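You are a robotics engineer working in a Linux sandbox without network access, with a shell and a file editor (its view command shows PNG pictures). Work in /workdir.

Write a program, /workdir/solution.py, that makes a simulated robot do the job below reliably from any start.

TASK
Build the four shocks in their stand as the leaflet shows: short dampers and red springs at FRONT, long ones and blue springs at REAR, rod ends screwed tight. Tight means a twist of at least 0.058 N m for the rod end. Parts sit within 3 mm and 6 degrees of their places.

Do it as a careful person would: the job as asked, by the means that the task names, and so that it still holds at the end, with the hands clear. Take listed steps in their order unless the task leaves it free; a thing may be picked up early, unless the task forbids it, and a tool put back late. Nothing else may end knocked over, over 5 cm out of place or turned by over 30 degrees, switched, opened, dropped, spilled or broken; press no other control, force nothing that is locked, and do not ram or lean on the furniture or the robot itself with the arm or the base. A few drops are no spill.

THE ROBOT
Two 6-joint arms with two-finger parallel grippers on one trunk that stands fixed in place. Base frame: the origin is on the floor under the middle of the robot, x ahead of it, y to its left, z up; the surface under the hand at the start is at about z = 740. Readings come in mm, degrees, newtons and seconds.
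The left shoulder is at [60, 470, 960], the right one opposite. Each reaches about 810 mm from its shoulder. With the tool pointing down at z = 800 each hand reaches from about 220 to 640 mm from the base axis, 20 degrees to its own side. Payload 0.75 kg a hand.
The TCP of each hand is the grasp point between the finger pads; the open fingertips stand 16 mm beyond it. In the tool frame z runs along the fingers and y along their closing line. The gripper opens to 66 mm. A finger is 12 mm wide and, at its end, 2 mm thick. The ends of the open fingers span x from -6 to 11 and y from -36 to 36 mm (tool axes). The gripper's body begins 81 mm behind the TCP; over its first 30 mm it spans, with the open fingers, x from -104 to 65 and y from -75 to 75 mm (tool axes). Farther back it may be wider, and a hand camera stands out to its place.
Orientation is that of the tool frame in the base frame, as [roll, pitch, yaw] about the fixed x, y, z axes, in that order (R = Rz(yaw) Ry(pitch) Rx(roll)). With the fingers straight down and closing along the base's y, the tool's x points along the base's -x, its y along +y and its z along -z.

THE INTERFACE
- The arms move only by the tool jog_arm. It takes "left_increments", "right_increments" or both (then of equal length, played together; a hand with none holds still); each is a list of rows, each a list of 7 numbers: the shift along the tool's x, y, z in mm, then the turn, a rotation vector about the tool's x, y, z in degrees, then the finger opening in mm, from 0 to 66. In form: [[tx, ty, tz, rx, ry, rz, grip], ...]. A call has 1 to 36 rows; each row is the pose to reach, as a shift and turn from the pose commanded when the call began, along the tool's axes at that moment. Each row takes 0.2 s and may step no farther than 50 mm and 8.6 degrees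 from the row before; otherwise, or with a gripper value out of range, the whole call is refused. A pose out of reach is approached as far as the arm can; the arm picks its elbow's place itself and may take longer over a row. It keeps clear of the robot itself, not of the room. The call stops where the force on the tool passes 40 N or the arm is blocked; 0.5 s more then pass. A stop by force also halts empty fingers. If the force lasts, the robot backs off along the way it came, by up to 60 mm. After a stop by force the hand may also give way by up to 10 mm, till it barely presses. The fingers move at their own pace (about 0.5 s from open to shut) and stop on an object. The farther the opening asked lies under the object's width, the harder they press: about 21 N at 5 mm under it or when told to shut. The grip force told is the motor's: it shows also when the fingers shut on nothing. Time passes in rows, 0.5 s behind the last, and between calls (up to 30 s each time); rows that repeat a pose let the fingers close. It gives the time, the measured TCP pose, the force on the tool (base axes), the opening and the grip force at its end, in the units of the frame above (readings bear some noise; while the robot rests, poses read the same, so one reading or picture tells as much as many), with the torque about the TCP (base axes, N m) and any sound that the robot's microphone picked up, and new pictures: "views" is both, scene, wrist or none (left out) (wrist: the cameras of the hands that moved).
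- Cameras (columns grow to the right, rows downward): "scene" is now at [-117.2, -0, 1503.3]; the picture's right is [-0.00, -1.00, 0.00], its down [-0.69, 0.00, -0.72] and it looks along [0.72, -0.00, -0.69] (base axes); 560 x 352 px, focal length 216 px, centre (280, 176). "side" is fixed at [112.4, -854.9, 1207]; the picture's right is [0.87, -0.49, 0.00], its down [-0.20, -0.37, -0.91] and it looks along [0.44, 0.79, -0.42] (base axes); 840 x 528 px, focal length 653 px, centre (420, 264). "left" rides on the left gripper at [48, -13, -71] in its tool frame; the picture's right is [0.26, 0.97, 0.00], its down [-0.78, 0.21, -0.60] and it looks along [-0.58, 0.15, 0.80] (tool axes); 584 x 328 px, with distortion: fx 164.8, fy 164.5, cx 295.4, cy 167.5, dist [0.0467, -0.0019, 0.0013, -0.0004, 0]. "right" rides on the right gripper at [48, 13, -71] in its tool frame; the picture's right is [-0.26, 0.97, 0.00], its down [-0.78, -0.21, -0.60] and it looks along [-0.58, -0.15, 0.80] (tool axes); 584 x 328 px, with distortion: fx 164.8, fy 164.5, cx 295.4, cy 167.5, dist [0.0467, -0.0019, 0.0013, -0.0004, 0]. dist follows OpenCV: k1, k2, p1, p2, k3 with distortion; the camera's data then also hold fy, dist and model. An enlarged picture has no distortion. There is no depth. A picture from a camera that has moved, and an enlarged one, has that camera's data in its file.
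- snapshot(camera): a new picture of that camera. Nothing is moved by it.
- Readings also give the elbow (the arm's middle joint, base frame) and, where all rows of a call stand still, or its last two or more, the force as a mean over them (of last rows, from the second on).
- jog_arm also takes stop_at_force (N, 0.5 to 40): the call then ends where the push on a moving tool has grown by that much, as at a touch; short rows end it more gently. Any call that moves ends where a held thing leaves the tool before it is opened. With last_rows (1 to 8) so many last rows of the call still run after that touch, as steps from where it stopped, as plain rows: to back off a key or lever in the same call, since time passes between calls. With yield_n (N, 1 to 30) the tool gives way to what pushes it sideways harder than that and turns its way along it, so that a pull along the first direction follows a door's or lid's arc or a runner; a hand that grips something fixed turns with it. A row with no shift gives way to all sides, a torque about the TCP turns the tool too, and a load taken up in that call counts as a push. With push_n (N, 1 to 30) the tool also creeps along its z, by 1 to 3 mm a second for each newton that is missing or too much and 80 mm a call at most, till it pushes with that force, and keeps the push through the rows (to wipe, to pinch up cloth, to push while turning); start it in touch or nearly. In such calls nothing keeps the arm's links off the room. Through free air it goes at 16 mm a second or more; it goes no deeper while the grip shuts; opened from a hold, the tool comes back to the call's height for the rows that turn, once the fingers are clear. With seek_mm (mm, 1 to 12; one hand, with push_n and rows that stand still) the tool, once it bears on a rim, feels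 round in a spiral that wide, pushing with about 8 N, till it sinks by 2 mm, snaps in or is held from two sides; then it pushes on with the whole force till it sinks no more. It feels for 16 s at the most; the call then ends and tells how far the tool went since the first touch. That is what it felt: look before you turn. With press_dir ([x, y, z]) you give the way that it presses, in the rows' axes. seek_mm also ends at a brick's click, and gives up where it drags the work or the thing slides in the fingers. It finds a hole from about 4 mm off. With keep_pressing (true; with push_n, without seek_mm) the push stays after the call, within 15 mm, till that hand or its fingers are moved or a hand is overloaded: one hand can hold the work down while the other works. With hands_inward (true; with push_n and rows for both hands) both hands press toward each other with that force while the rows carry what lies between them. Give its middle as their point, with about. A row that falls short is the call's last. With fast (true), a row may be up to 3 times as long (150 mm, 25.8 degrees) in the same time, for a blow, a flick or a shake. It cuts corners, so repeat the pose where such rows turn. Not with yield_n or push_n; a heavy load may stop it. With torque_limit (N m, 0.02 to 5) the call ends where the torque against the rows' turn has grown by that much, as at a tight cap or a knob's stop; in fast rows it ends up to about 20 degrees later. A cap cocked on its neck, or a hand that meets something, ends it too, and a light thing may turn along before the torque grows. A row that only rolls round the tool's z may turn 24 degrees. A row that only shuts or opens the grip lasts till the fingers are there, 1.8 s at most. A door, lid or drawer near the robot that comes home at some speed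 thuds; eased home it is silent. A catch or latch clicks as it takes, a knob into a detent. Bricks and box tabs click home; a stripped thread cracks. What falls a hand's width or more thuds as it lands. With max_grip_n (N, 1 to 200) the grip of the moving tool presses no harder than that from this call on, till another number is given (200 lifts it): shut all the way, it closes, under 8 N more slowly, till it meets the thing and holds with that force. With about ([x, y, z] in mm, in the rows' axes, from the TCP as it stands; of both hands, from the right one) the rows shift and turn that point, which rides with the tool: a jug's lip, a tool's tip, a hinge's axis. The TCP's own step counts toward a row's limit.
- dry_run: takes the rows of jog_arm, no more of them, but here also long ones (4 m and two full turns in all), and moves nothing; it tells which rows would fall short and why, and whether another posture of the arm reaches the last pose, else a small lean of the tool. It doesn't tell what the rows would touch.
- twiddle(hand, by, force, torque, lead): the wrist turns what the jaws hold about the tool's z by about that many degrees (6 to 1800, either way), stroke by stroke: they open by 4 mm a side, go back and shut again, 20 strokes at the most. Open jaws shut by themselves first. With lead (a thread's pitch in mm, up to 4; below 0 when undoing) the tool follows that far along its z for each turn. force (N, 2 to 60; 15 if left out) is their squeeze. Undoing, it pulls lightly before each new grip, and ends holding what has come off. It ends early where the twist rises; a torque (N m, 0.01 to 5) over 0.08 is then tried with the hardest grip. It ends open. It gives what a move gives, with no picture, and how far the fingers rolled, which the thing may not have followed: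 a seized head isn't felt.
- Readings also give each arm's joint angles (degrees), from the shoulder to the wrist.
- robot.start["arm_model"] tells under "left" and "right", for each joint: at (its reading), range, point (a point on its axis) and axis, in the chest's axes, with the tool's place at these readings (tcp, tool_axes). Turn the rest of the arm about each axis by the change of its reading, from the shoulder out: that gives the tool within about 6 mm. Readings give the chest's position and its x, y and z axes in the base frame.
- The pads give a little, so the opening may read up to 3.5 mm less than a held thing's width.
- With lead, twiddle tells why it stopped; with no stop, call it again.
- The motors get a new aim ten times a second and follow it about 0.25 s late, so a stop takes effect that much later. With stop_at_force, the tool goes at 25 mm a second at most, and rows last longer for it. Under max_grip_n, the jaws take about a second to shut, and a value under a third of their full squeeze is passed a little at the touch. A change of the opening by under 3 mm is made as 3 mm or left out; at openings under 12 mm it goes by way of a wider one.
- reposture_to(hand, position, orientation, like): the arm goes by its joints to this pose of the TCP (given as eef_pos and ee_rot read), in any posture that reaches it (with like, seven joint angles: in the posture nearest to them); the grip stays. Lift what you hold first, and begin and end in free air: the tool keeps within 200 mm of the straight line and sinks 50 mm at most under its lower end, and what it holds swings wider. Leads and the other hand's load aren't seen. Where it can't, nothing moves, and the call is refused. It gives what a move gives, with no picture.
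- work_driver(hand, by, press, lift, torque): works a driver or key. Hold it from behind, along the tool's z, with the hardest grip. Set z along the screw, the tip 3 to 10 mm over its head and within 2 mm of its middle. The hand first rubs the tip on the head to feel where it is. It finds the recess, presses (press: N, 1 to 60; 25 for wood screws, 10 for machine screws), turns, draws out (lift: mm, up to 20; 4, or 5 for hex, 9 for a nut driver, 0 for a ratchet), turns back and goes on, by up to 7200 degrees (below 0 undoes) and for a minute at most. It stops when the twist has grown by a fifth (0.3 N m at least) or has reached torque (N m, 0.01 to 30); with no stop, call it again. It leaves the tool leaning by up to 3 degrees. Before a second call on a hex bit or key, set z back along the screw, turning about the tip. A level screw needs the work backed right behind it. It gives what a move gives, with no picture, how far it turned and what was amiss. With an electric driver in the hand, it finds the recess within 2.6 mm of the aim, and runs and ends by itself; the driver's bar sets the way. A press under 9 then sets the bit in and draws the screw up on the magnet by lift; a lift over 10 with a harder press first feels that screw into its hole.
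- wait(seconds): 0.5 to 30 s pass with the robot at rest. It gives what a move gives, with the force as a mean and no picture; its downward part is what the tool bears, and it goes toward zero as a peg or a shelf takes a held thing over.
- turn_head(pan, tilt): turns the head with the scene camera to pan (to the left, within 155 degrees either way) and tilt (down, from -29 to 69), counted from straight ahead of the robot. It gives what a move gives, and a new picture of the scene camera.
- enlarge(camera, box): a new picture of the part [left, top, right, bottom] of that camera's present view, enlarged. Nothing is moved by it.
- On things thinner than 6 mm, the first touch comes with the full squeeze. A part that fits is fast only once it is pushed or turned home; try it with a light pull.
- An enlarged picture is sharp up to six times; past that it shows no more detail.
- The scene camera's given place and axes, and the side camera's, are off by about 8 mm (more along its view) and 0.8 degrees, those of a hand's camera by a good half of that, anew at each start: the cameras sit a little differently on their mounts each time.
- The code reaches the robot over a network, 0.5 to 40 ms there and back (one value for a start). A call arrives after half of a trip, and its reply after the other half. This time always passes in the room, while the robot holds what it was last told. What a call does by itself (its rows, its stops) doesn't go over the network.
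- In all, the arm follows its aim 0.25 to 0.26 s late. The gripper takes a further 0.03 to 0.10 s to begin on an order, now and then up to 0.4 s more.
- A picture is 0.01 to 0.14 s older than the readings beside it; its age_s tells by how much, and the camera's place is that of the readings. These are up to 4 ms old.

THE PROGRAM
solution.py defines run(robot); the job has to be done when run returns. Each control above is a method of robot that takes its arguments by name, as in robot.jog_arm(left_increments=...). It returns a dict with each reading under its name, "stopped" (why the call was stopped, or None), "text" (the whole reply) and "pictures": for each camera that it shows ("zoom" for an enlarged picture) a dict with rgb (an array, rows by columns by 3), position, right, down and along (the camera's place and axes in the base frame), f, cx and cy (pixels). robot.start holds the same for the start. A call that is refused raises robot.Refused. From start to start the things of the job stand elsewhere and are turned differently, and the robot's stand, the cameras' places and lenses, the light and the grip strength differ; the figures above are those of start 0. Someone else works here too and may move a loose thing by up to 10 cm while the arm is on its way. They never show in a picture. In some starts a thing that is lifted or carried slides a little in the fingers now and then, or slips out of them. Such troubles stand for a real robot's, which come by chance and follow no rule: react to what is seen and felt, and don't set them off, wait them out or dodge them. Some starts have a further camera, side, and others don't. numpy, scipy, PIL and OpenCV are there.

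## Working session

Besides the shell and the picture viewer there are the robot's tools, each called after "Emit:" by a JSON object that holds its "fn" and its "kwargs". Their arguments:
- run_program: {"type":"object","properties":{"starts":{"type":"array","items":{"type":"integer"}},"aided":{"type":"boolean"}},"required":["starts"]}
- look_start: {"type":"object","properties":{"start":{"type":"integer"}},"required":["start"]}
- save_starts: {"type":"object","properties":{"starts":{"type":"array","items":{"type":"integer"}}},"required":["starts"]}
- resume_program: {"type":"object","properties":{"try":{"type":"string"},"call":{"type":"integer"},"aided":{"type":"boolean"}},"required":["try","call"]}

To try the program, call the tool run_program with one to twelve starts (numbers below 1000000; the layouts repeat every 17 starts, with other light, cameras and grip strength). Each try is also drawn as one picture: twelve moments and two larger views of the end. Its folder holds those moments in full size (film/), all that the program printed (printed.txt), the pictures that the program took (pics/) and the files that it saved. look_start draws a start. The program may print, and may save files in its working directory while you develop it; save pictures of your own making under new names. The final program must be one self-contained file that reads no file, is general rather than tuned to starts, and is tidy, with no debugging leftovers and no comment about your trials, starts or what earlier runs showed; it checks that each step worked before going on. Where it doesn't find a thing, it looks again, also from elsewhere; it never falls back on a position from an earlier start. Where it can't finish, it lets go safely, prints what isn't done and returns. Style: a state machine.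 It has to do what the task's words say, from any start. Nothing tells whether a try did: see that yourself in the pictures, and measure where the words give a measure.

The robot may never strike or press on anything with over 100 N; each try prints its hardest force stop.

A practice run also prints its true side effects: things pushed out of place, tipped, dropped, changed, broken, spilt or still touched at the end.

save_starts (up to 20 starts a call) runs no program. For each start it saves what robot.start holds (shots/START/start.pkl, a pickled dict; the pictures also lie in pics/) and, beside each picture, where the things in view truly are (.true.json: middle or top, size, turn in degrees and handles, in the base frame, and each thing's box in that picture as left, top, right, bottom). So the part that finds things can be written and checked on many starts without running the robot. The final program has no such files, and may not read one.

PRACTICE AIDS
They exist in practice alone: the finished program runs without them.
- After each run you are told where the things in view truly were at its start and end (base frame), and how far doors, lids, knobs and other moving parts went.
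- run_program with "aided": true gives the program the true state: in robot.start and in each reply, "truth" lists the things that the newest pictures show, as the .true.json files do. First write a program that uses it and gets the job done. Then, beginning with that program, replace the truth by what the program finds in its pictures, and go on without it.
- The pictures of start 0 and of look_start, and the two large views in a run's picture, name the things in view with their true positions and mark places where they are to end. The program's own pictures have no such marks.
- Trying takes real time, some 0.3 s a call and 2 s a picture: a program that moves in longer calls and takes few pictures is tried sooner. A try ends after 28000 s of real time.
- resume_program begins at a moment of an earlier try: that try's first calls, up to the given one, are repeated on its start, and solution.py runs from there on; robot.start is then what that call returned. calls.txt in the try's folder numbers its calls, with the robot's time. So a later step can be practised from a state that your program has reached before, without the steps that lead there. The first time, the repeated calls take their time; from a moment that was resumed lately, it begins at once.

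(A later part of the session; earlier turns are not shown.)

View /workdir/v/a.png

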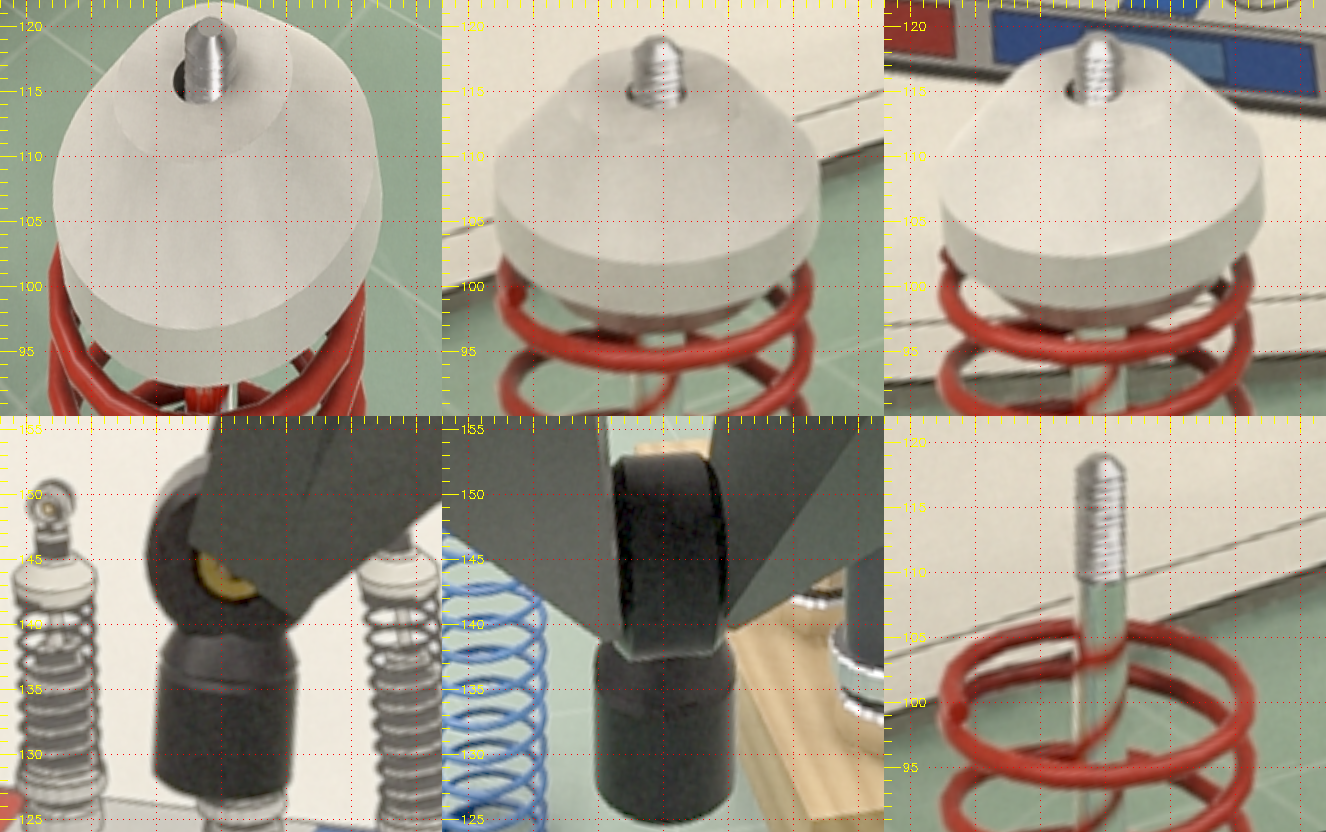

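```bash
cd /workdir && wc -l src/*.py dev/*.py && ls runs | tail -5
```

```text
   89 src/a_geom.py
  229 src/b_view.py
  343 src/c_arm.py
  142 src/d_parts.py
  131 src/d_sight.py
   39 src/e_plan.py
   48 dev/common.py
   60 dev/ops.py
   34 dev/t1.py
   44 dev/t2.py
   23 dev/t3.py
   34 dev/t4.py
   13 dev/t5.py
   18 dev/t5b.py
   11 dev/t6.py
   11 dev/t7.py
 1269 total
018_start0
019_start0
020_start0
021_start0
022_start0
```

```bash
cd /workdir && cat src/a_geom.py src/b_view.py
```

```text
import copy

import cv2
import numpy as np
from scipy import ndimage
from scipy.optimize import least_squares
from scipy.spatial import cKDTree
from scipy.spatial.transform import Rotation

# World frame: mm and degrees, z = 0 on the mat, x and y along the mat's printed grid.
X, Y, Z = np.eye(3)
GRID = 50.0
MAT_HEIGHT = 740.0


class Trouble(Exception):
    """A step did not work out; the state machine takes stock and tries again."""


# ---------------------------------------------------------------- geometry

def norm(v):
    return np.linalg.norm(v, axis=-1)


def unit(v):
    v = np.asarray(v, float)
    return v / np.maximum(norm(v), 1e-9)[..., None]


def sin(a):
    return np.sin(np.radians(a))


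def cos(a):
    return np.cos(np.radians(a))


def atan2(y, x):
    return np.degrees(np.arctan2(y, x))


def wrap(a, period=360.0):
    return (a + period / 2) % period - period / 2


def dot(a, b):
    return np.sum(a * b, axis=-1)


def stack(*columns):
    return np.stack(np.broadcast_arrays(*columns), -1).astype(float)


def heading(a):
    return stack(cos(a), sin(a), 0)


def rot(vector):
    return Rotation.from_rotvec(np.radians(vector)).as_matrix()


def rotvec(R):
    return np.degrees(Rotation.from_matrix(R).as_rotvec())


def rot_z(a):
    c, s = cos(a), sin(a)
    return stack(c, -s, 0, s, c, 0, 0, 0, 1).reshape(np.shape(a) + (3, 3))


def rot_y(a):
    c, s = cos(a), sin(a)
    return stack(c, 0, s, 0, 1, 0, -s, 0, c).reshape(np.shape(a) + (3, 3))


def attitude(azimuth, lean):
    """Tool axes with a level closing line and the fingers leaning from straight down toward azimuth."""
    return rot_z(azimuth) @ rot_y(180.0 - lean)


def angle(a, b):
    return atan2(norm(np.cross(a, b)), dot(a, b))


def turn_between(a, b):
    return rot(unit(np.cross(a, b)) * angle(a, b))


# ---------------------------------------------------------------- pictures

def sample(image, uv):
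    """Bilinear values of image at the pixel positions uv; zero outside it."""
    flat = uv.reshape(-1, 2).astype(np.float32)
    count = len(flat)
    flat = np.vstack([flat, np.zeros((512 - count % 512, 2), np.float32)]).reshape(-1, 512, 2)
    values = cv2.remap(image, flat, None, cv2.INTER_LINEAR, borderMode=cv2.BORDER_CONSTANT)
    return values.reshape((-1,) + image.shape[2:])[:count].reshape(uv.shape[:-1] + image.shape[2:])


def ramp(x, zero, one):
    return np.clip((x - zero) / (one - zero), 0, 1)


class View:
    """A picture with its lens and the camera's pose (p, R)."""

    def __init__(self, picture, mat=None):
        self.rgb = picture["rgb"].astype(np.float32)
        self.size = np.array(self.rgb.shape[1::-1])
        self.focal = np.array([picture["f"], picture.get("fy", picture["f"])], float)
        self.centre = np.array([picture["cx"], picture["cy"]], float) - 0.5
        self.dist = picture.get("dist")
        axes = np.array([picture["right"], picture["down"], picture["along"]], float).T
        self.R = Rotation.from_matrix(axes).as_matrix()
        self.p = np.array(picture["position"], float)
        self.mat = mat_colour(self.rgb) if mat is None else mat
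        self.blocked = np.zeros(self.rgb.shape[:2], np.float32)
        self.maps = {}

    def distort(self, xy):
        if self.dist is None:
            return xy
        k1, k2, p1, p2, k3 = self.dist
        x, y = xy[..., 0], xy[..., 1]
        r2 = np.minimum(x * x + y * y, 9.0)
        k = 1 + r2 * (k1 + r2 * (k2 + r2 * k3))
        return np.stack([x * k + 2 * p1 * x * y + p2 * (r2 + 2 * x * x),
                         y * k + p1 * (r2 + 2 * y * y) + 2 * p2 * x * y], -1)

    def pixels(self, local):
        return self.distort(local[..., :2] / np.maximum(local[..., 2:], 1e-3)) * self.focal + self.centre

    def project(self, points):
        return self.pixels((np.asarray(points, float) - self.p) @ self.R)

    def local_rays(self, uv):
        seen = (np.asarray(uv, float) - self.centre) / self.focal
        xy = seen
        for _ in range(0 if self.dist is None else 12):
            xy = xy + 0.75 * (seen - self.distort(xy))
        return np.concatenate([xy, np.ones_like(xy[..., :1])], -1)

    def rays(self, uv):
        return unit(self.local_rays(uv) @ self.R.T)

    def hit(self, uv, height):
        """Where the rays through uv meet the level plane at that height."""
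        rays = self.rays(uv)
        return self.p + rays * ((height - self.p[2]) / np.minimum(rays[..., 2], -1e-3))[..., None]

    def inside(self, uv, margin=0.0):
        return ((uv >= margin) & (uv <= self.size - 1 - margin)).all(-1)

    def scale(self, point):
        """Pixels to the millimetre at that point."""
        return self.focal[0] / max((point - self.p) @ self.R[:, 2], 20.0)

    def block(self, points, margin):
        """Marks the outline of these points, and so many pixels round it, as hidden."""
        hull = cv2.convexHull(np.clip(self.project(points), -5000, 5000).astype(np.int32))
        cv2.fillConvexPoly(self.blocked, hull, 1.0)
        cv2.polylines(self.blocked, [hull], True, 1.0, int(2 * margin) + 1)

    def masked(self, outlines, margin=0.7):
        """A copy with these sets of points, and so many mm round them, hidden."""
        view = copy.copy(self)
        view.blocked = self.blocked.copy()
        for points in outlines:
            view.block(points, margin * view.scale(points.mean(0)))
        return view

    def colour(self, name):
        """How well each pixel has the named colour, from 0 to 1."""
        if name not in self.maps:
            rgb = cv2.GaussianBlur(self.rgb, (0, 0), 0.8)
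            light = rgb.max(2) / self.mat[1]
            red, blue = np.moveaxis(chroma(rgb) - chroma(self.mat), -1, 0)
            lit = ramp(light, 0.2, 0.35)
            self.maps[name] = {
                "black": lambda: ramp(light, 0.56, 0.36) * np.maximum(1 - lit, ramp(np.abs(red - blue), 0.7, 0.4)),
                "white": lambda: ramp(light, 0.7, 0.95) * ramp(red + blue, 0.15, 0.3) * ramp(np.abs(red - blue), 0.45, 0.3),
                "red": lambda: lit * ramp(red, 0.4, 0.7) * ramp(blue + 0.25 * red, -0.05, 0.1),
                "blue": lambda: lit * ramp(blue, 0.3, 0.55) * ramp(blue - red, 0.3, 0.6),
                "wood": lambda: lit * ramp(red, 0.3, 0.45) * ramp(blue, -0.1, -0.25),
                "mat": lambda: lit * ramp(np.hypot(red, blue), 0.2, 0.12)}[name]().astype(np.float32)
        return self.maps[name]


def chroma(rgb):
    """Red and blue against green, on a log scale that leaves out the brightness."""
    logs = np.log(np.maximum(rgb, 0) + 6)
    return logs[..., ::2] - logs[..., 1:2]


def mat_colour(picture):
    """The mat's colour in this picture: the middle of the greenest large share of its pixels."""
    rgb = cv2.blur(picture, (5, 5))[::4, ::4].reshape(-1, 3)
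    tint = chroma(rgb)
    green = (rgb[:, 1] > 55) & (tint[:, 0] < 0.02) & (tint[:, 1] < -0.02) & (tint.min(1) > -0.7)
    if green.sum() < 30:
        return np.array([115.0, 150.0, 120.0])
    rgb, tint = rgb[green], tint[green]
    greenest = tint.sum(1) < np.percentile(tint.sum(1), 15) + 0.1
    return np.median(rgb[greenest], axis=0)


class GridLocator:
    """Finds a camera's pose over the mat from the mat's grid lines."""

    def __init__(self, view):
        self.view = view
        mat = view.mat
        smooth = cv2.GaussianBlur(view.rgb, (0, 0), 1.0)
        green = (norm(chroma(smooth) - chroma(mat)) < 0.13) & (smooth[..., 1] > 0.45 * mat[1])
        green = cv2.morphologyEx(green.astype(np.uint8), cv2.MORPH_CLOSE, np.ones((3, 3)))
        self.mat = cv2.erode(green, np.ones((5, 5)), borderValue=0).astype(np.float32)
        light = view.rgb.mean(2)
        around = cv2.medianBlur(np.round(light).astype(np.uint8), 11).astype(np.float32)
        self.lines = np.clip(np.log((light + 4) / (around + 4)), -0.08, 0.15) * self.mat

    def locate(self, doubt):
        """Refines the view's pose, which is good to doubt degrees; returns its standard errors or None."""
        view = self.view
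        p, R = view.p, view.R
        for span in ([0.0, 3.0] if doubt <= 1 else [doubt]):
            for view.p, view.R in (self.guesses(span) if span else [(p, R)]):
                errors = self.refine()
                view.p = np.r_[p[:2] + wrap(view.p[:2] - p[:2], GRID), view.p[2]]
                if errors is not None and norm(rotvec(view.R @ R.T)) < 1.5 + 1.5 * span:
                    return errors
            view.p, view.R = p, R
        return None

    def line_rays(self):
        """Rays through the clearest line pixels."""
        smooth = cv2.GaussianBlur(self.lines, (0, 0), 1.0)
        dy, dx = np.gradient(smooth)
        xx, xy, yy = (cv2.GaussianBlur(a, (0, 0), 3.5) for a in (dx * dx, dx * dy, dy * dy))
        strength = np.maximum(smooth, 0) * np.hypot(xx - yy, 2 * xy) / (xx + yy + 1e-12)
        rows, columns = np.nonzero(cv2.erode(self.mat, np.ones((7, 7))))
        rays = self.view.rays(np.c_[columns, rows])
        steep = np.flatnonzero(rays[:, 2] < -0.5)
        best = steep[np.argsort(-strength[rows, columns][steep])[:min(len(steep) // 15, 2000)]]
        return rays[best[::len(best) // 500 + 1]]

    def guesses(self, span):
        """Poses under which the line pixels fall on a lattice, the best first."""
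        view, rays = self.view, self.line_rays()
        if len(rays) < 100:
            return []
        tilts, yaws = (1.2 * np.arange(-n, n + 1) for n in (int(span / 1.6 + 1), int(span / 1.1 + 1)))
        turns = rot(np.stack(np.meshgrid(tilts, tilts, yaws), -1).reshape(-1, 3))
        seen = (turns @ rays.T).astype(np.float32)
        flat = seen[:, :2] / -seen[:, 2:]
        found = []
        for height in view.p[2] + np.arange(-4 - 1.6 * span, 6 + 1.6 * span, 4.0):
            phase = flat * np.float32(height * 2 * np.pi / GRID)
            waves = np.cos(phase).sum(2) + 1j * np.sin(phase).sum(2)
            score = np.sqrt(np.abs(waves)).sum(1)
            k = score.argmax()
            xy = view.p[:2] + wrap(-np.angle(waves[k]) / (2 * np.pi) * GRID - view.p[:2], GRID)
            found.append((score[k], np.r_[xy, height], turns[k] @ view.R))
        return [item[1:] for item in sorted(found, key=lambda item: -item[0])[:3]]

    def pieces(self):
        """Half-cell pieces of grid line in view, each as a row of points."""
        view = self.view
        line, along = (a.ravel() for a in np.meshgrid(np.arange(-20, 21), np.arange(-20, 21, 0.5)))
        along = along[:, None] + np.linspace(0.04, 0.46, 12)
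        line = line[:, None] + 0 * along
        xy = np.concatenate([np.stack([line, along], -1), np.stack([along, line], -1)])
        points = np.concatenate([(xy + np.round(view.p[:2] / GRID)) * GRID, 0 * xy[..., :1]], -1)
        local = (points[:, 6] - view.p) @ view.R
        distance = norm(local)
        near = distance < min(2.8 * view.focal[0], 4 * view.p[2])
        return points[near & (local[:, 2] > 0.3 * distance) & view.inside(view.pixels(local))]

    def refine(self):
        view = self.view
        pieces = self.pieces()
        if len(pieces) < 20:
            return None
        for reach in (4.0, 2.5, 2.0):
            uv = view.project(pieces)
            along = uv[:, -1] - uv[:, 0]
            across = unit(along[:, ::-1] * [-1, 1])
            offsets = np.arange(-reach - 1.5, reach + 1.51, 0.5)
            band = uv[:, :, None] + across[:, None, None] * offsets[:, None]
            clear = sample(self.mat, band).mean((1, 2)) > 0.8
            profile = ndimage.gaussian_filter1d(sample(self.lines, band).mean(1), 1.0, axis=1)
            peak = profile[:, 3:-3].argmax(1) + 3
            before, top, after = (profile[np.arange(len(peak)), peak + k] for k in (-1, 0, 1))
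            shift = offsets[peak] + 0.25 * (before - after) / np.minimum(before - 2 * top + after, -1e-6)
            good = clear & (top > 0.008) & (top >= before) & (top >= after)
            if good.sum() < 20:
                return None
            points, across = pieces[good].mean(1), across[good]
            seen = (view.project(points) * across).sum(1) + shift[good]
            quality = np.minimum(top[good] / 0.03, 1) ** 2 * np.minimum(norm(along[good]) / 12, 1)

            def misfit(change):
                local = (points - view.p - change[:3]) @ (rot(change[3:]) @ view.R)
                return seen - (view.pixels(local) * across).sum(1)

            for step in range(1, 7):
                error = misfit(np.zeros(6))
                slope = np.array([error - misfit(0.01 * e) for e in np.eye(6)]).T / 0.01
                weight = quality / (1 + (error / max(0.35, reach * 0.6 ** step)) ** 2) ** 2
                spread = np.linalg.inv(slope.T @ (slope * weight[:, None]) + 1e-4 * np.eye(6))
                change = spread @ (slope.T @ (weight * error))
                view.p, view.R = view.p + change[:3], rot(change[3:]) @ view.R
        fitting = (np.abs(error) < 0.6).sum()
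        if fitting < 20 or fitting < 0.65 * clear.sum():
            return None
        return 0.2 * np.sqrt(np.diag(spread))
```

```bash
cd /workdir && cat src/c_arm.py
```

```text
# ---------------------------------------------------------------- arms

class Arm:
    """One arm: its kinematics, their calibration, and moves that allow for the joints' friction.

    Joint vectors hold waist, shoulder, elbow, forearm roll, wrist pitch and wrist roll.
    """

    # Standard errors of the joint zeros, the camera's seat, the base's place, the links' flex and the base's tilt.
    DOUBT = np.r_[[3.0] * 6, [4.0] * 3, [0.5] * 3, 50.0, 50.0, 10.0, [1.0] * 3, 0.3, 0.3]
    # Per joint: lag = sag + sag per load + direction * (play + play per load), and how far each term is in doubt.
    FRICTION = np.array([[0, 0, 0.15, 0], [0, -1.65, 0.15, 1.15], [0, -0.3, 0.2, 0.2],
                         [0, -0.8, 0.2, 0.1], [0, -0.3, 0.2, 0.1], [0, 0, 0.2, 0]])
    FRICTION_DOUBT = np.outer([0.05, 0.3, 0.15, 0.12, 0.12, 0.08], [0.7, 1.0, 0.5, 0.7])

    def __init__(self, robot, side):
        self.robot, self.side = robot, side
        start = robot.start
        model = start["arm_model"][side]
        used = [0, 1, 3, 4, 5, 6]
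        shoulder, elbow, wrist = np.array(model["point"])[[1, 3, 5]]
        self.shoulder = shoulder + start["chest position"]
        self.lengths = norm(np.array([elbow - shoulder, wrist - elbow, model["tcp"] - wrist]))
        bend = angle(elbow - shoulder, Z) * np.sign((elbow - shoulder)[:2] @ (wrist - shoulder)[:2]) - model["at"][1]
        self.mirror = model["axis"][0][2]
        self.signs = np.array([self.mirror, 1, 1, self.mirror, 1, self.mirror])
        self.zeros = np.array([0, bend, -bend, 0, 0, 0])
        self.limits = np.array(model["range"])[used] + self.zeros[:, None]
        self.limits[2, 0], self.limits[4, 0] = 4.0, 2.0
        self.used = used
        self.calibration = np.zeros(len(self.DOUBT))
        self.sightings = []
        self.drift = np.zeros(6)
        self.read(start)
        self.aim = self.forward(self.q)
        self.grip = self.gap
        camera, (p, R) = View(start["pictures"][side]), self.aim
        self.camera_seat = R.T @ (camera.p - p), R.T @ camera.R
        self.friction = self.FRICTION.copy()
        self.friction_doubt = np.array([np.diag(row ** 2) for row in self.FRICTION_DOUBT])

    # --- kinematics as the motors read them

    def chain(self, q):
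        upper = rot_z(q[..., 0]) @ rot_y(q[..., 1])
        fore = upper @ rot_y(q[..., 2])
        R = fore @ rot_z(q[..., 3]) @ rot_y(q[..., 4]) @ rot_z(q[..., 5])
        elbow = self.shoulder + self.lengths[0] * upper[..., 2]
        wrist = elbow + self.lengths[1] * fore[..., 2]
        return elbow, wrist, wrist + self.lengths[2] * R[..., 2], R

    def forward(self, q):
        return self.chain(q)[2:]

    def inverse(self, p, R):
        a, b, c = self.lengths
        d = p - c * R[..., 2] - self.shoulder
        elbow = np.degrees(np.arccos(np.clip((dot(d, d) - a * a - b * b) / (2 * a * b), -1, 1)))
        waist = atan2(d[..., 1], d[..., 0])
        shoulder = atan2(norm(d[..., :2]), d[..., 2]) - atan2(b * sin(elbow), a + b * cos(elbow))
        M = (rot_z(waist) @ rot_y(shoulder + elbow)).mT @ R
        return stack(waist, shoulder, elbow, atan2(M[..., 1, 2], M[..., 0, 2]),
                     atan2(norm(M[..., :2, 2]), M[..., 2, 2]), atan2(M[..., 2, 1], -M[..., 2, 0]))

    def load(self, q):
        """Gravity's lever on each joint, about 1 at full stretch."""
        elbow, wrist, p, R = self.chain(q)
        out, middle, moment = heading(q[..., 0]), (wrist + p) / 2, np.cross(R[..., 2], -Z)
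        return stack(0, dot(middle - self.shoulder, out) / 600, dot(middle - elbow, out) / 350,
                     dot(moment, unit(wrist - elbow)), dot(moment, (R @ rot_z(-q[..., 5]))[..., 1]), 0)

    # --- calibrated kinematics

    def flex(self, q, c):
        return c[:6] + np.r_[0, c[15], c[16], c[17], c[17], 0] * self.load(q)

    def to_world(self, p, c):
        return self.shoulder + (p - self.shoulder) @ rot([c[18], c[19], 0]).T + c[12:15] - MAT_HEIGHT * Z

    def model_pose(self, q, c):
        p, R = self.forward(q + self.flex(q, c))
        return self.to_world(p, c), rot([c[18], c[19], 0]) @ R

    def camera_in_tool(self, c=None):
        c = self.calibration if c is None else c
        return self.camera_seat[0] + c[6:9], rot(c[9:12]) @ self.camera_seat[1]

    def pose(self):
        """The hand's true pose in the world."""
        p, R = self.model_pose(self.q, self.calibration)
        return p + self.drift[:3], rot(self.drift[3:]) @ R

    def camera(self):
        (p, R), (seat, axes) = self.pose(), self.camera_in_tool()
        return p + R @ seat, R @ axes

    def joints(self, p, R):
        """The joint readings at which the hand truly has this pose."""
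        c = self.calibration
        tilt = rot([c[18], c[19], 0]).T
        place = self.shoulder + (p - self.drift[:3] + MAT_HEIGHT * Z - c[12:15] - self.shoulder) @ tilt.T
        q = self.inverse(place, tilt @ rot(-self.drift[3:]) @ R)
        return q - self.flex(q - c[:6], c)

    def margin(self, q):
        """Degrees left to the nearest joint limit or singular posture."""
        return np.minimum(q - self.limits[:, 0], self.limits[:, 1] - q).min(-1)

    def calibrate(self):
        def misfit(c):
            seat, axes = self.camera_in_tool(c)
            rows = [c / self.DOUBT]
            for q, seen_p, seen_R, errors in self.sightings:
                p, R = self.model_pose(q, c)
                rows.append(np.r_[seen_p - p - R @ seat, rotvec(seen_R @ (R @ axes).T)]
                            / np.hypot(errors, [0.3, 0.3, 0.3, 0.08, 0.08, 0.08]))
            return np.concatenate(rows)

        fit = least_squares(misfit, self.calibration, loss="soft_l1", f_scale=2.0, x_scale=self.DOUBT, max_nfev=15)
        self.calibration, self.drift = fit.x, np.zeros(6)
        return np.abs(fit.fun[len(fit.x):]).reshape(-1, 6).max(1)

    # --- readings and pictures

    def read(self, reply):
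        """Takes the joint angles from a reply, made finer by the pose that it gives."""
        q = np.array(reply[self.side + "_joint angles"])[self.used] * self.signs + self.zeros
        seen_p = np.array(reply[self.side + "_eef_pos"])
        seen_R = Rotation.from_euler("xyz", reply[self.side + "_ee_rot"], degrees=True).as_matrix()

        def misfit(joints):
            p, R = self.forward(joints)
            return np.r_[(seen_p - p) / 0.06, rotvec(seen_R @ R.T) / 0.04, (q - joints) / 0.04]

        error = misfit(q)
        slope = np.array([error - misfit(q + 0.01 * e) for e in np.eye(6)]).T / 0.01
        self.q = q + np.linalg.lstsq(slope, error, rcond=None)[0]
        self.gap = reply[self.side + "_finger_gap"]
        self.reply = reply

    def placed(self, picture, mat=None):
        """The picture as a view in the world; the pose read with it brings the joints up to date."""
        view = View(picture, mat)
        R = view.R @ self.camera_seat[1].T
        p = view.p - R @ self.camera_seat[0]
        self.q = self.q + wrap(self.inverse(p, R) - self.inverse(*self.forward(self.q)))
        view.p, view.R = self.camera()
        p, R = self.pose()
        for finger in finger_points(self.gap, zs=(16, 0, -20, -40, -54)):
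            view.block(finger @ R.T + p, 0.6 * view.scale(p))
        return view

    def look(self, doubt=1.0):
        """A wide picture; where it shows the grid, the hand's pose is corrected by it."""
        view = self.placed(self.robot.snapshot(camera=self.side)["pictures"][self.side])
        view.errors = GridLocator(view).locate(doubt)
        if view.errors is not None and doubt <= 1:
            p, R = self.camera()
            known = np.array([0.6, 0.6, 0.6, 0.15, 0.15, 0.15]) ** 2
            gain = known / (known + view.errors ** 2)
            turn = gain[3:] * rotvec(view.R @ R.T)
            shift = gain[:3] * (view.p - p) + np.cross(np.radians(turn), self.pose()[0] - p)
            self.drift = self.drift + np.r_[shift, turn]
            view.p, view.R = self.camera()
        return view

    def zoom(self, wide, points, margin=6.0, most=6.0):
        """An enlarged picture that holds these world points with a margin (mm) round them."""
        points = np.atleast_2d(points)
        wide.p, wide.R = self.camera()
        local = (points - wide.p) @ wide.R
        uv = wide.pixels(local)
        pad = margin * wide.focal[0] / max(local[:, 2].min(), 20.0)
        middle = (uv.min(0) + uv.max(0)) / 2
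        half = wide.size / 2 * np.clip(((np.ptp(uv, axis=0) + 2 * pad) / wide.size).max(), 1 / most, 0.9)
        middle = np.clip(middle, half, wide.size - half)
        box = [int(round(x)) for x in np.r_[middle - half, middle + half]]
        return self.placed(self.robot.enlarge(camera=self.side, box=box)["pictures"]["zoom"], wide.mat)

    # --- moves

    def lag_terms(self, q, direction):
        load = self.load(q)
        return np.c_[np.ones(6), load, direction, direction * np.abs(load)]

    def lag(self, q, direction):
        """How far the command has to lead the joints while they slide that way (0: stay put)."""
        return (self.friction * self.lag_terms(q, direction)).sum(1)

    def jitter(self, turning=True):
        """Standard error, in each joint, of the aim that the motors get; it is less while the aim does not turn."""
        p, R = self.forward(self.q)
        shaken = [self.inverse(p + 0.3 * e, R) for e in np.eye(3)] + [self.inverse(p, rot(0.25 * turning * e) @ R) for e in np.eye(3)]
        return norm(wrap(np.array(shaken) - self.inverse(p, R)).T)

    def learn_friction(self, lag, direction, pushed):
        terms, jitter = self.lag_terms(self.q, direction), self.jitter()
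        for j in np.flatnonzero(pushed):
            doubt = self.friction_doubt[j] + np.diag((0.06 * self.FRICTION_DOUBT[j]) ** 2)
            variance = terms[j] @ doubt @ terms[j] + jitter[j] ** 2 + 0.06 ** 2
            surprise = lag[j] - self.friction[j] @ terms[j]
            gain = doubt @ terms[j] / (variance * max(1.0, surprise ** 2 / variance / 4))
            self.friction[j] += gain * surprise
            self.friction_doubt[j] = doubt - np.outer(gain, terms[j] @ doubt)

    def send(self, commands, **options):
        """Plays (joints, opening) commands, one a row, with rows put between those too far apart."""
        poses, (p0, R0), grip0 = [], self.aim, self.grip
        for q, grip in commands:
            p, R = self.forward(np.clip(q, self.limits[:, 0] + 0.05, self.limits[:, 1] - 0.05))
            turn = rotvec(R0.T @ R)
            steps = int(max(norm(p - p0) / 48, norm(turn) / 8.4)) + 1
            poses += [(p0 + (p - p0) * k / steps, R0 @ rot(turn * k / steps), grip) for k in range(1, steps + 1)]
            p0, R0 = p, R
        while poses:
            count = len(poses) if len(poses) <= 36 else min(36, len(poses) - 6)
            (p0, R0), batch, poses = self.aim, poses[:count], poses[count:]
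            far = [k for k, pose in enumerate(batch) if norm(rotvec(R0.T @ pose[1])) > 150]
            if far:
                batch, poses = batch[:far[0]], batch[far[0]:] + poses
            rows = [[*map(float, np.r_[R0.T @ (p - p0), rotvec(R0.T @ R)]), float(grip)] for p, R, grip in batch]
            reply = self.robot.jog_arm(**{self.side + "_increments": rows}, **options)
            self.aim, self.grip = batch[-1][:2], batch[-1][2]
            self.read(reply)
            if reply["stopped"]:
                self.aim = self.forward(self.q)
                return reply["stopped"]
        return None

    def anchor(self, q):
        """Goes to a posture by an absolute command, after which the aim is known exactly."""
        p, R = self.forward(q)
        joints = np.zeros(7)
        joints[self.used] = (q - self.zeros) * self.signs
        self.read(self.robot.reposture_to(hand=self.side, position=p.tolist(), like=joints.tolist(),
                                          orientation=Rotation.from_matrix(R).as_euler("xyz", degrees=True).tolist()))
        self.aim = p, R

    def glide(self, path, grip=None, dwell=3, free=True):
        """Follows a list of joint postures and ends with the command in the middle of the joints' play."""
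        grip = self.grip if grip is None else grip
        commands, last, direction = [], self.q, np.zeros(6)
        for q in path:
            step = q - last
            moving = np.abs(step) > 0.02
            direction = np.where(moving, np.sign(step), direction)
            last = np.where(moving, q, last)
            commands.append((q + self.lag(q, direction), grip))
        goal, pushed = path[-1], commands[-1][0]
        stopped = self.send(commands + commands[-1:] * dwell + [(goal + self.lag(goal, np.zeros(6)), grip)])
        if free and not stopped:
            self.learn_friction(pushed - self.q, direction, (direction != 0) & (np.abs(self.q - goal) < 2.5))
        return stopped

    def line(self, poses, step=25.0, start=None):
        """Joint postures along straight pieces through these poses."""
        path, (p0, R0) = [], start or self.pose()
        for p, R in poses:
            turn = rotvec(R0.T @ R)
            steps = int(max(norm(p - p0) / step, norm(turn) / min(7.0, step))) + 1
            path += [self.joints(p0 + (p - p0) * k / steps, R0 @ rot(turn * k / steps)) for k in range(1, steps + 1)]
            p0, R0 = p, R
        return path

    def sweep(self, q0, q1):
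        """Postures along a straight line in the joints."""
        steps = int(max(np.abs(q1 - q0) / [3.5, 3.5, 4, 5, 5, 6.5])) + 1
        return [q0 + (q1 - q0) * k / steps for k in range(1, steps + 1)]

    def swing(self, p, R, grip=None):
        return self.glide(self.sweep(self.q, self.joints(p, R)), grip)

    def move(self, p, R, grip=None, step=25.0, free=True):
        return self.glide(self.line([(p, R)], step), grip, free=free)

    def settle(self, p, R, within=0.4, tries=6, point=np.zeros(3), weights=(1, 1, 0.5)):
        """Corrects the pose until that point of the tool is within so many mm of its place."""
        for attempt in range(tries + 1):
            now_p, now_R = self.pose()
            error = norm((p + R @ point - now_p - now_R @ point) * weights)
            if attempt == tries or error < within and norm(rotvec(R @ now_R.T)) < 1.0:
                return error
            self.move(p, R)

    def squeeze(self, opening):
        """Works the fingers alone; returns the gap that they come to."""
        self.read(self.robot.jog_arm(**{self.side + "_increments": [[0.0] * 6 + [float(opening)]] * 2}))
        self.grip = opening
        return self.gap

    def in_tool(self, view):
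        """Puts a view of what this hand holds now into the tool's frame."""
        p, R = self.pose()
        view.p, view.R = R.T @ (view.p - p), R.T @ view.R
        return view


    def spot(self, point):
        """Where that point of the tool is in the world."""
        p, R = self.pose()
        return p + R @ point

    def shift(self, step):
        """Shifts the command without turning it, which keeps the aim steady."""
        p, R = self.aim
        self.send([(self.inverse(p + step, R), self.grip)])

    def lower(self, point, entry, R, depth, clear=16.0, log=None):
        """Lowers a point of the tool onto entry and up to depth beyond it; returns how deep it got.

        The steps keep within the fan of directions in which no joint has to turn back.
        """
        out = unit((entry - self.shoulder) * [1, 1, 0])
        side = np.cross(Z, out)
        elbow, wrist = self.chain(self.joints(entry - R @ point, R))[:2]
        least, most = (link[2] / dot(link, out) for link in (wrist - elbow, wrist - self.shoulder))
        slant = min(-0.05, most - 0.15)
        start = entry - R @ point + clear * (Z - slant * out) - 2.8 * side
        self.move(start + 8 * (Z - slant * out) - 3 * side, R)
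        q = self.joints(start, R)
        sliding = np.sign(q - self.q) * [0, 0, 0, 1, 1, 1] + [1, 1, 1, 0, 0, 0]
        self.send([(q + self.lag(q, sliding), self.grip)] * 2)
        parked, last_aside, stalled, lowest = False, np.inf, 0.0, np.inf
        while True:
            offset = self.spot(point) - entry
            if log is not None: log.append(offset @ np.array([out, side, Z]).T)
            height, aside = offset[2], -dot(offset, side)
            if height < lowest - 0.4:
                lowest, stalled = height, 0.0
            if height < -depth or stalled > (4.5 if height < 2 else 9):
                return -height
            down = np.clip(0.3 * abs(height), 1.0, 2.5)
            wide = dot(offset, out) + slant * max(height, 0)
            outward = np.clip(slant * down * (height > 0) - 0.45 * (wide - 0.2) * (height > 0), (least - 0.15) * down, most * down)
            if parked or height < 0.5:
                sideways = 0.0
            elif aside < 0.65:
                parked, sideways = True, -1.3
            else:
                sideways = np.clip(0.5 * (aside - 0.3), 0.2, 1.6) + 0.25 * (last_aside - aside < 0.1)
            self.shift(outward * out + sideways * side - down * Z)
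            last_aside, stalled = aside, stalled + down
```

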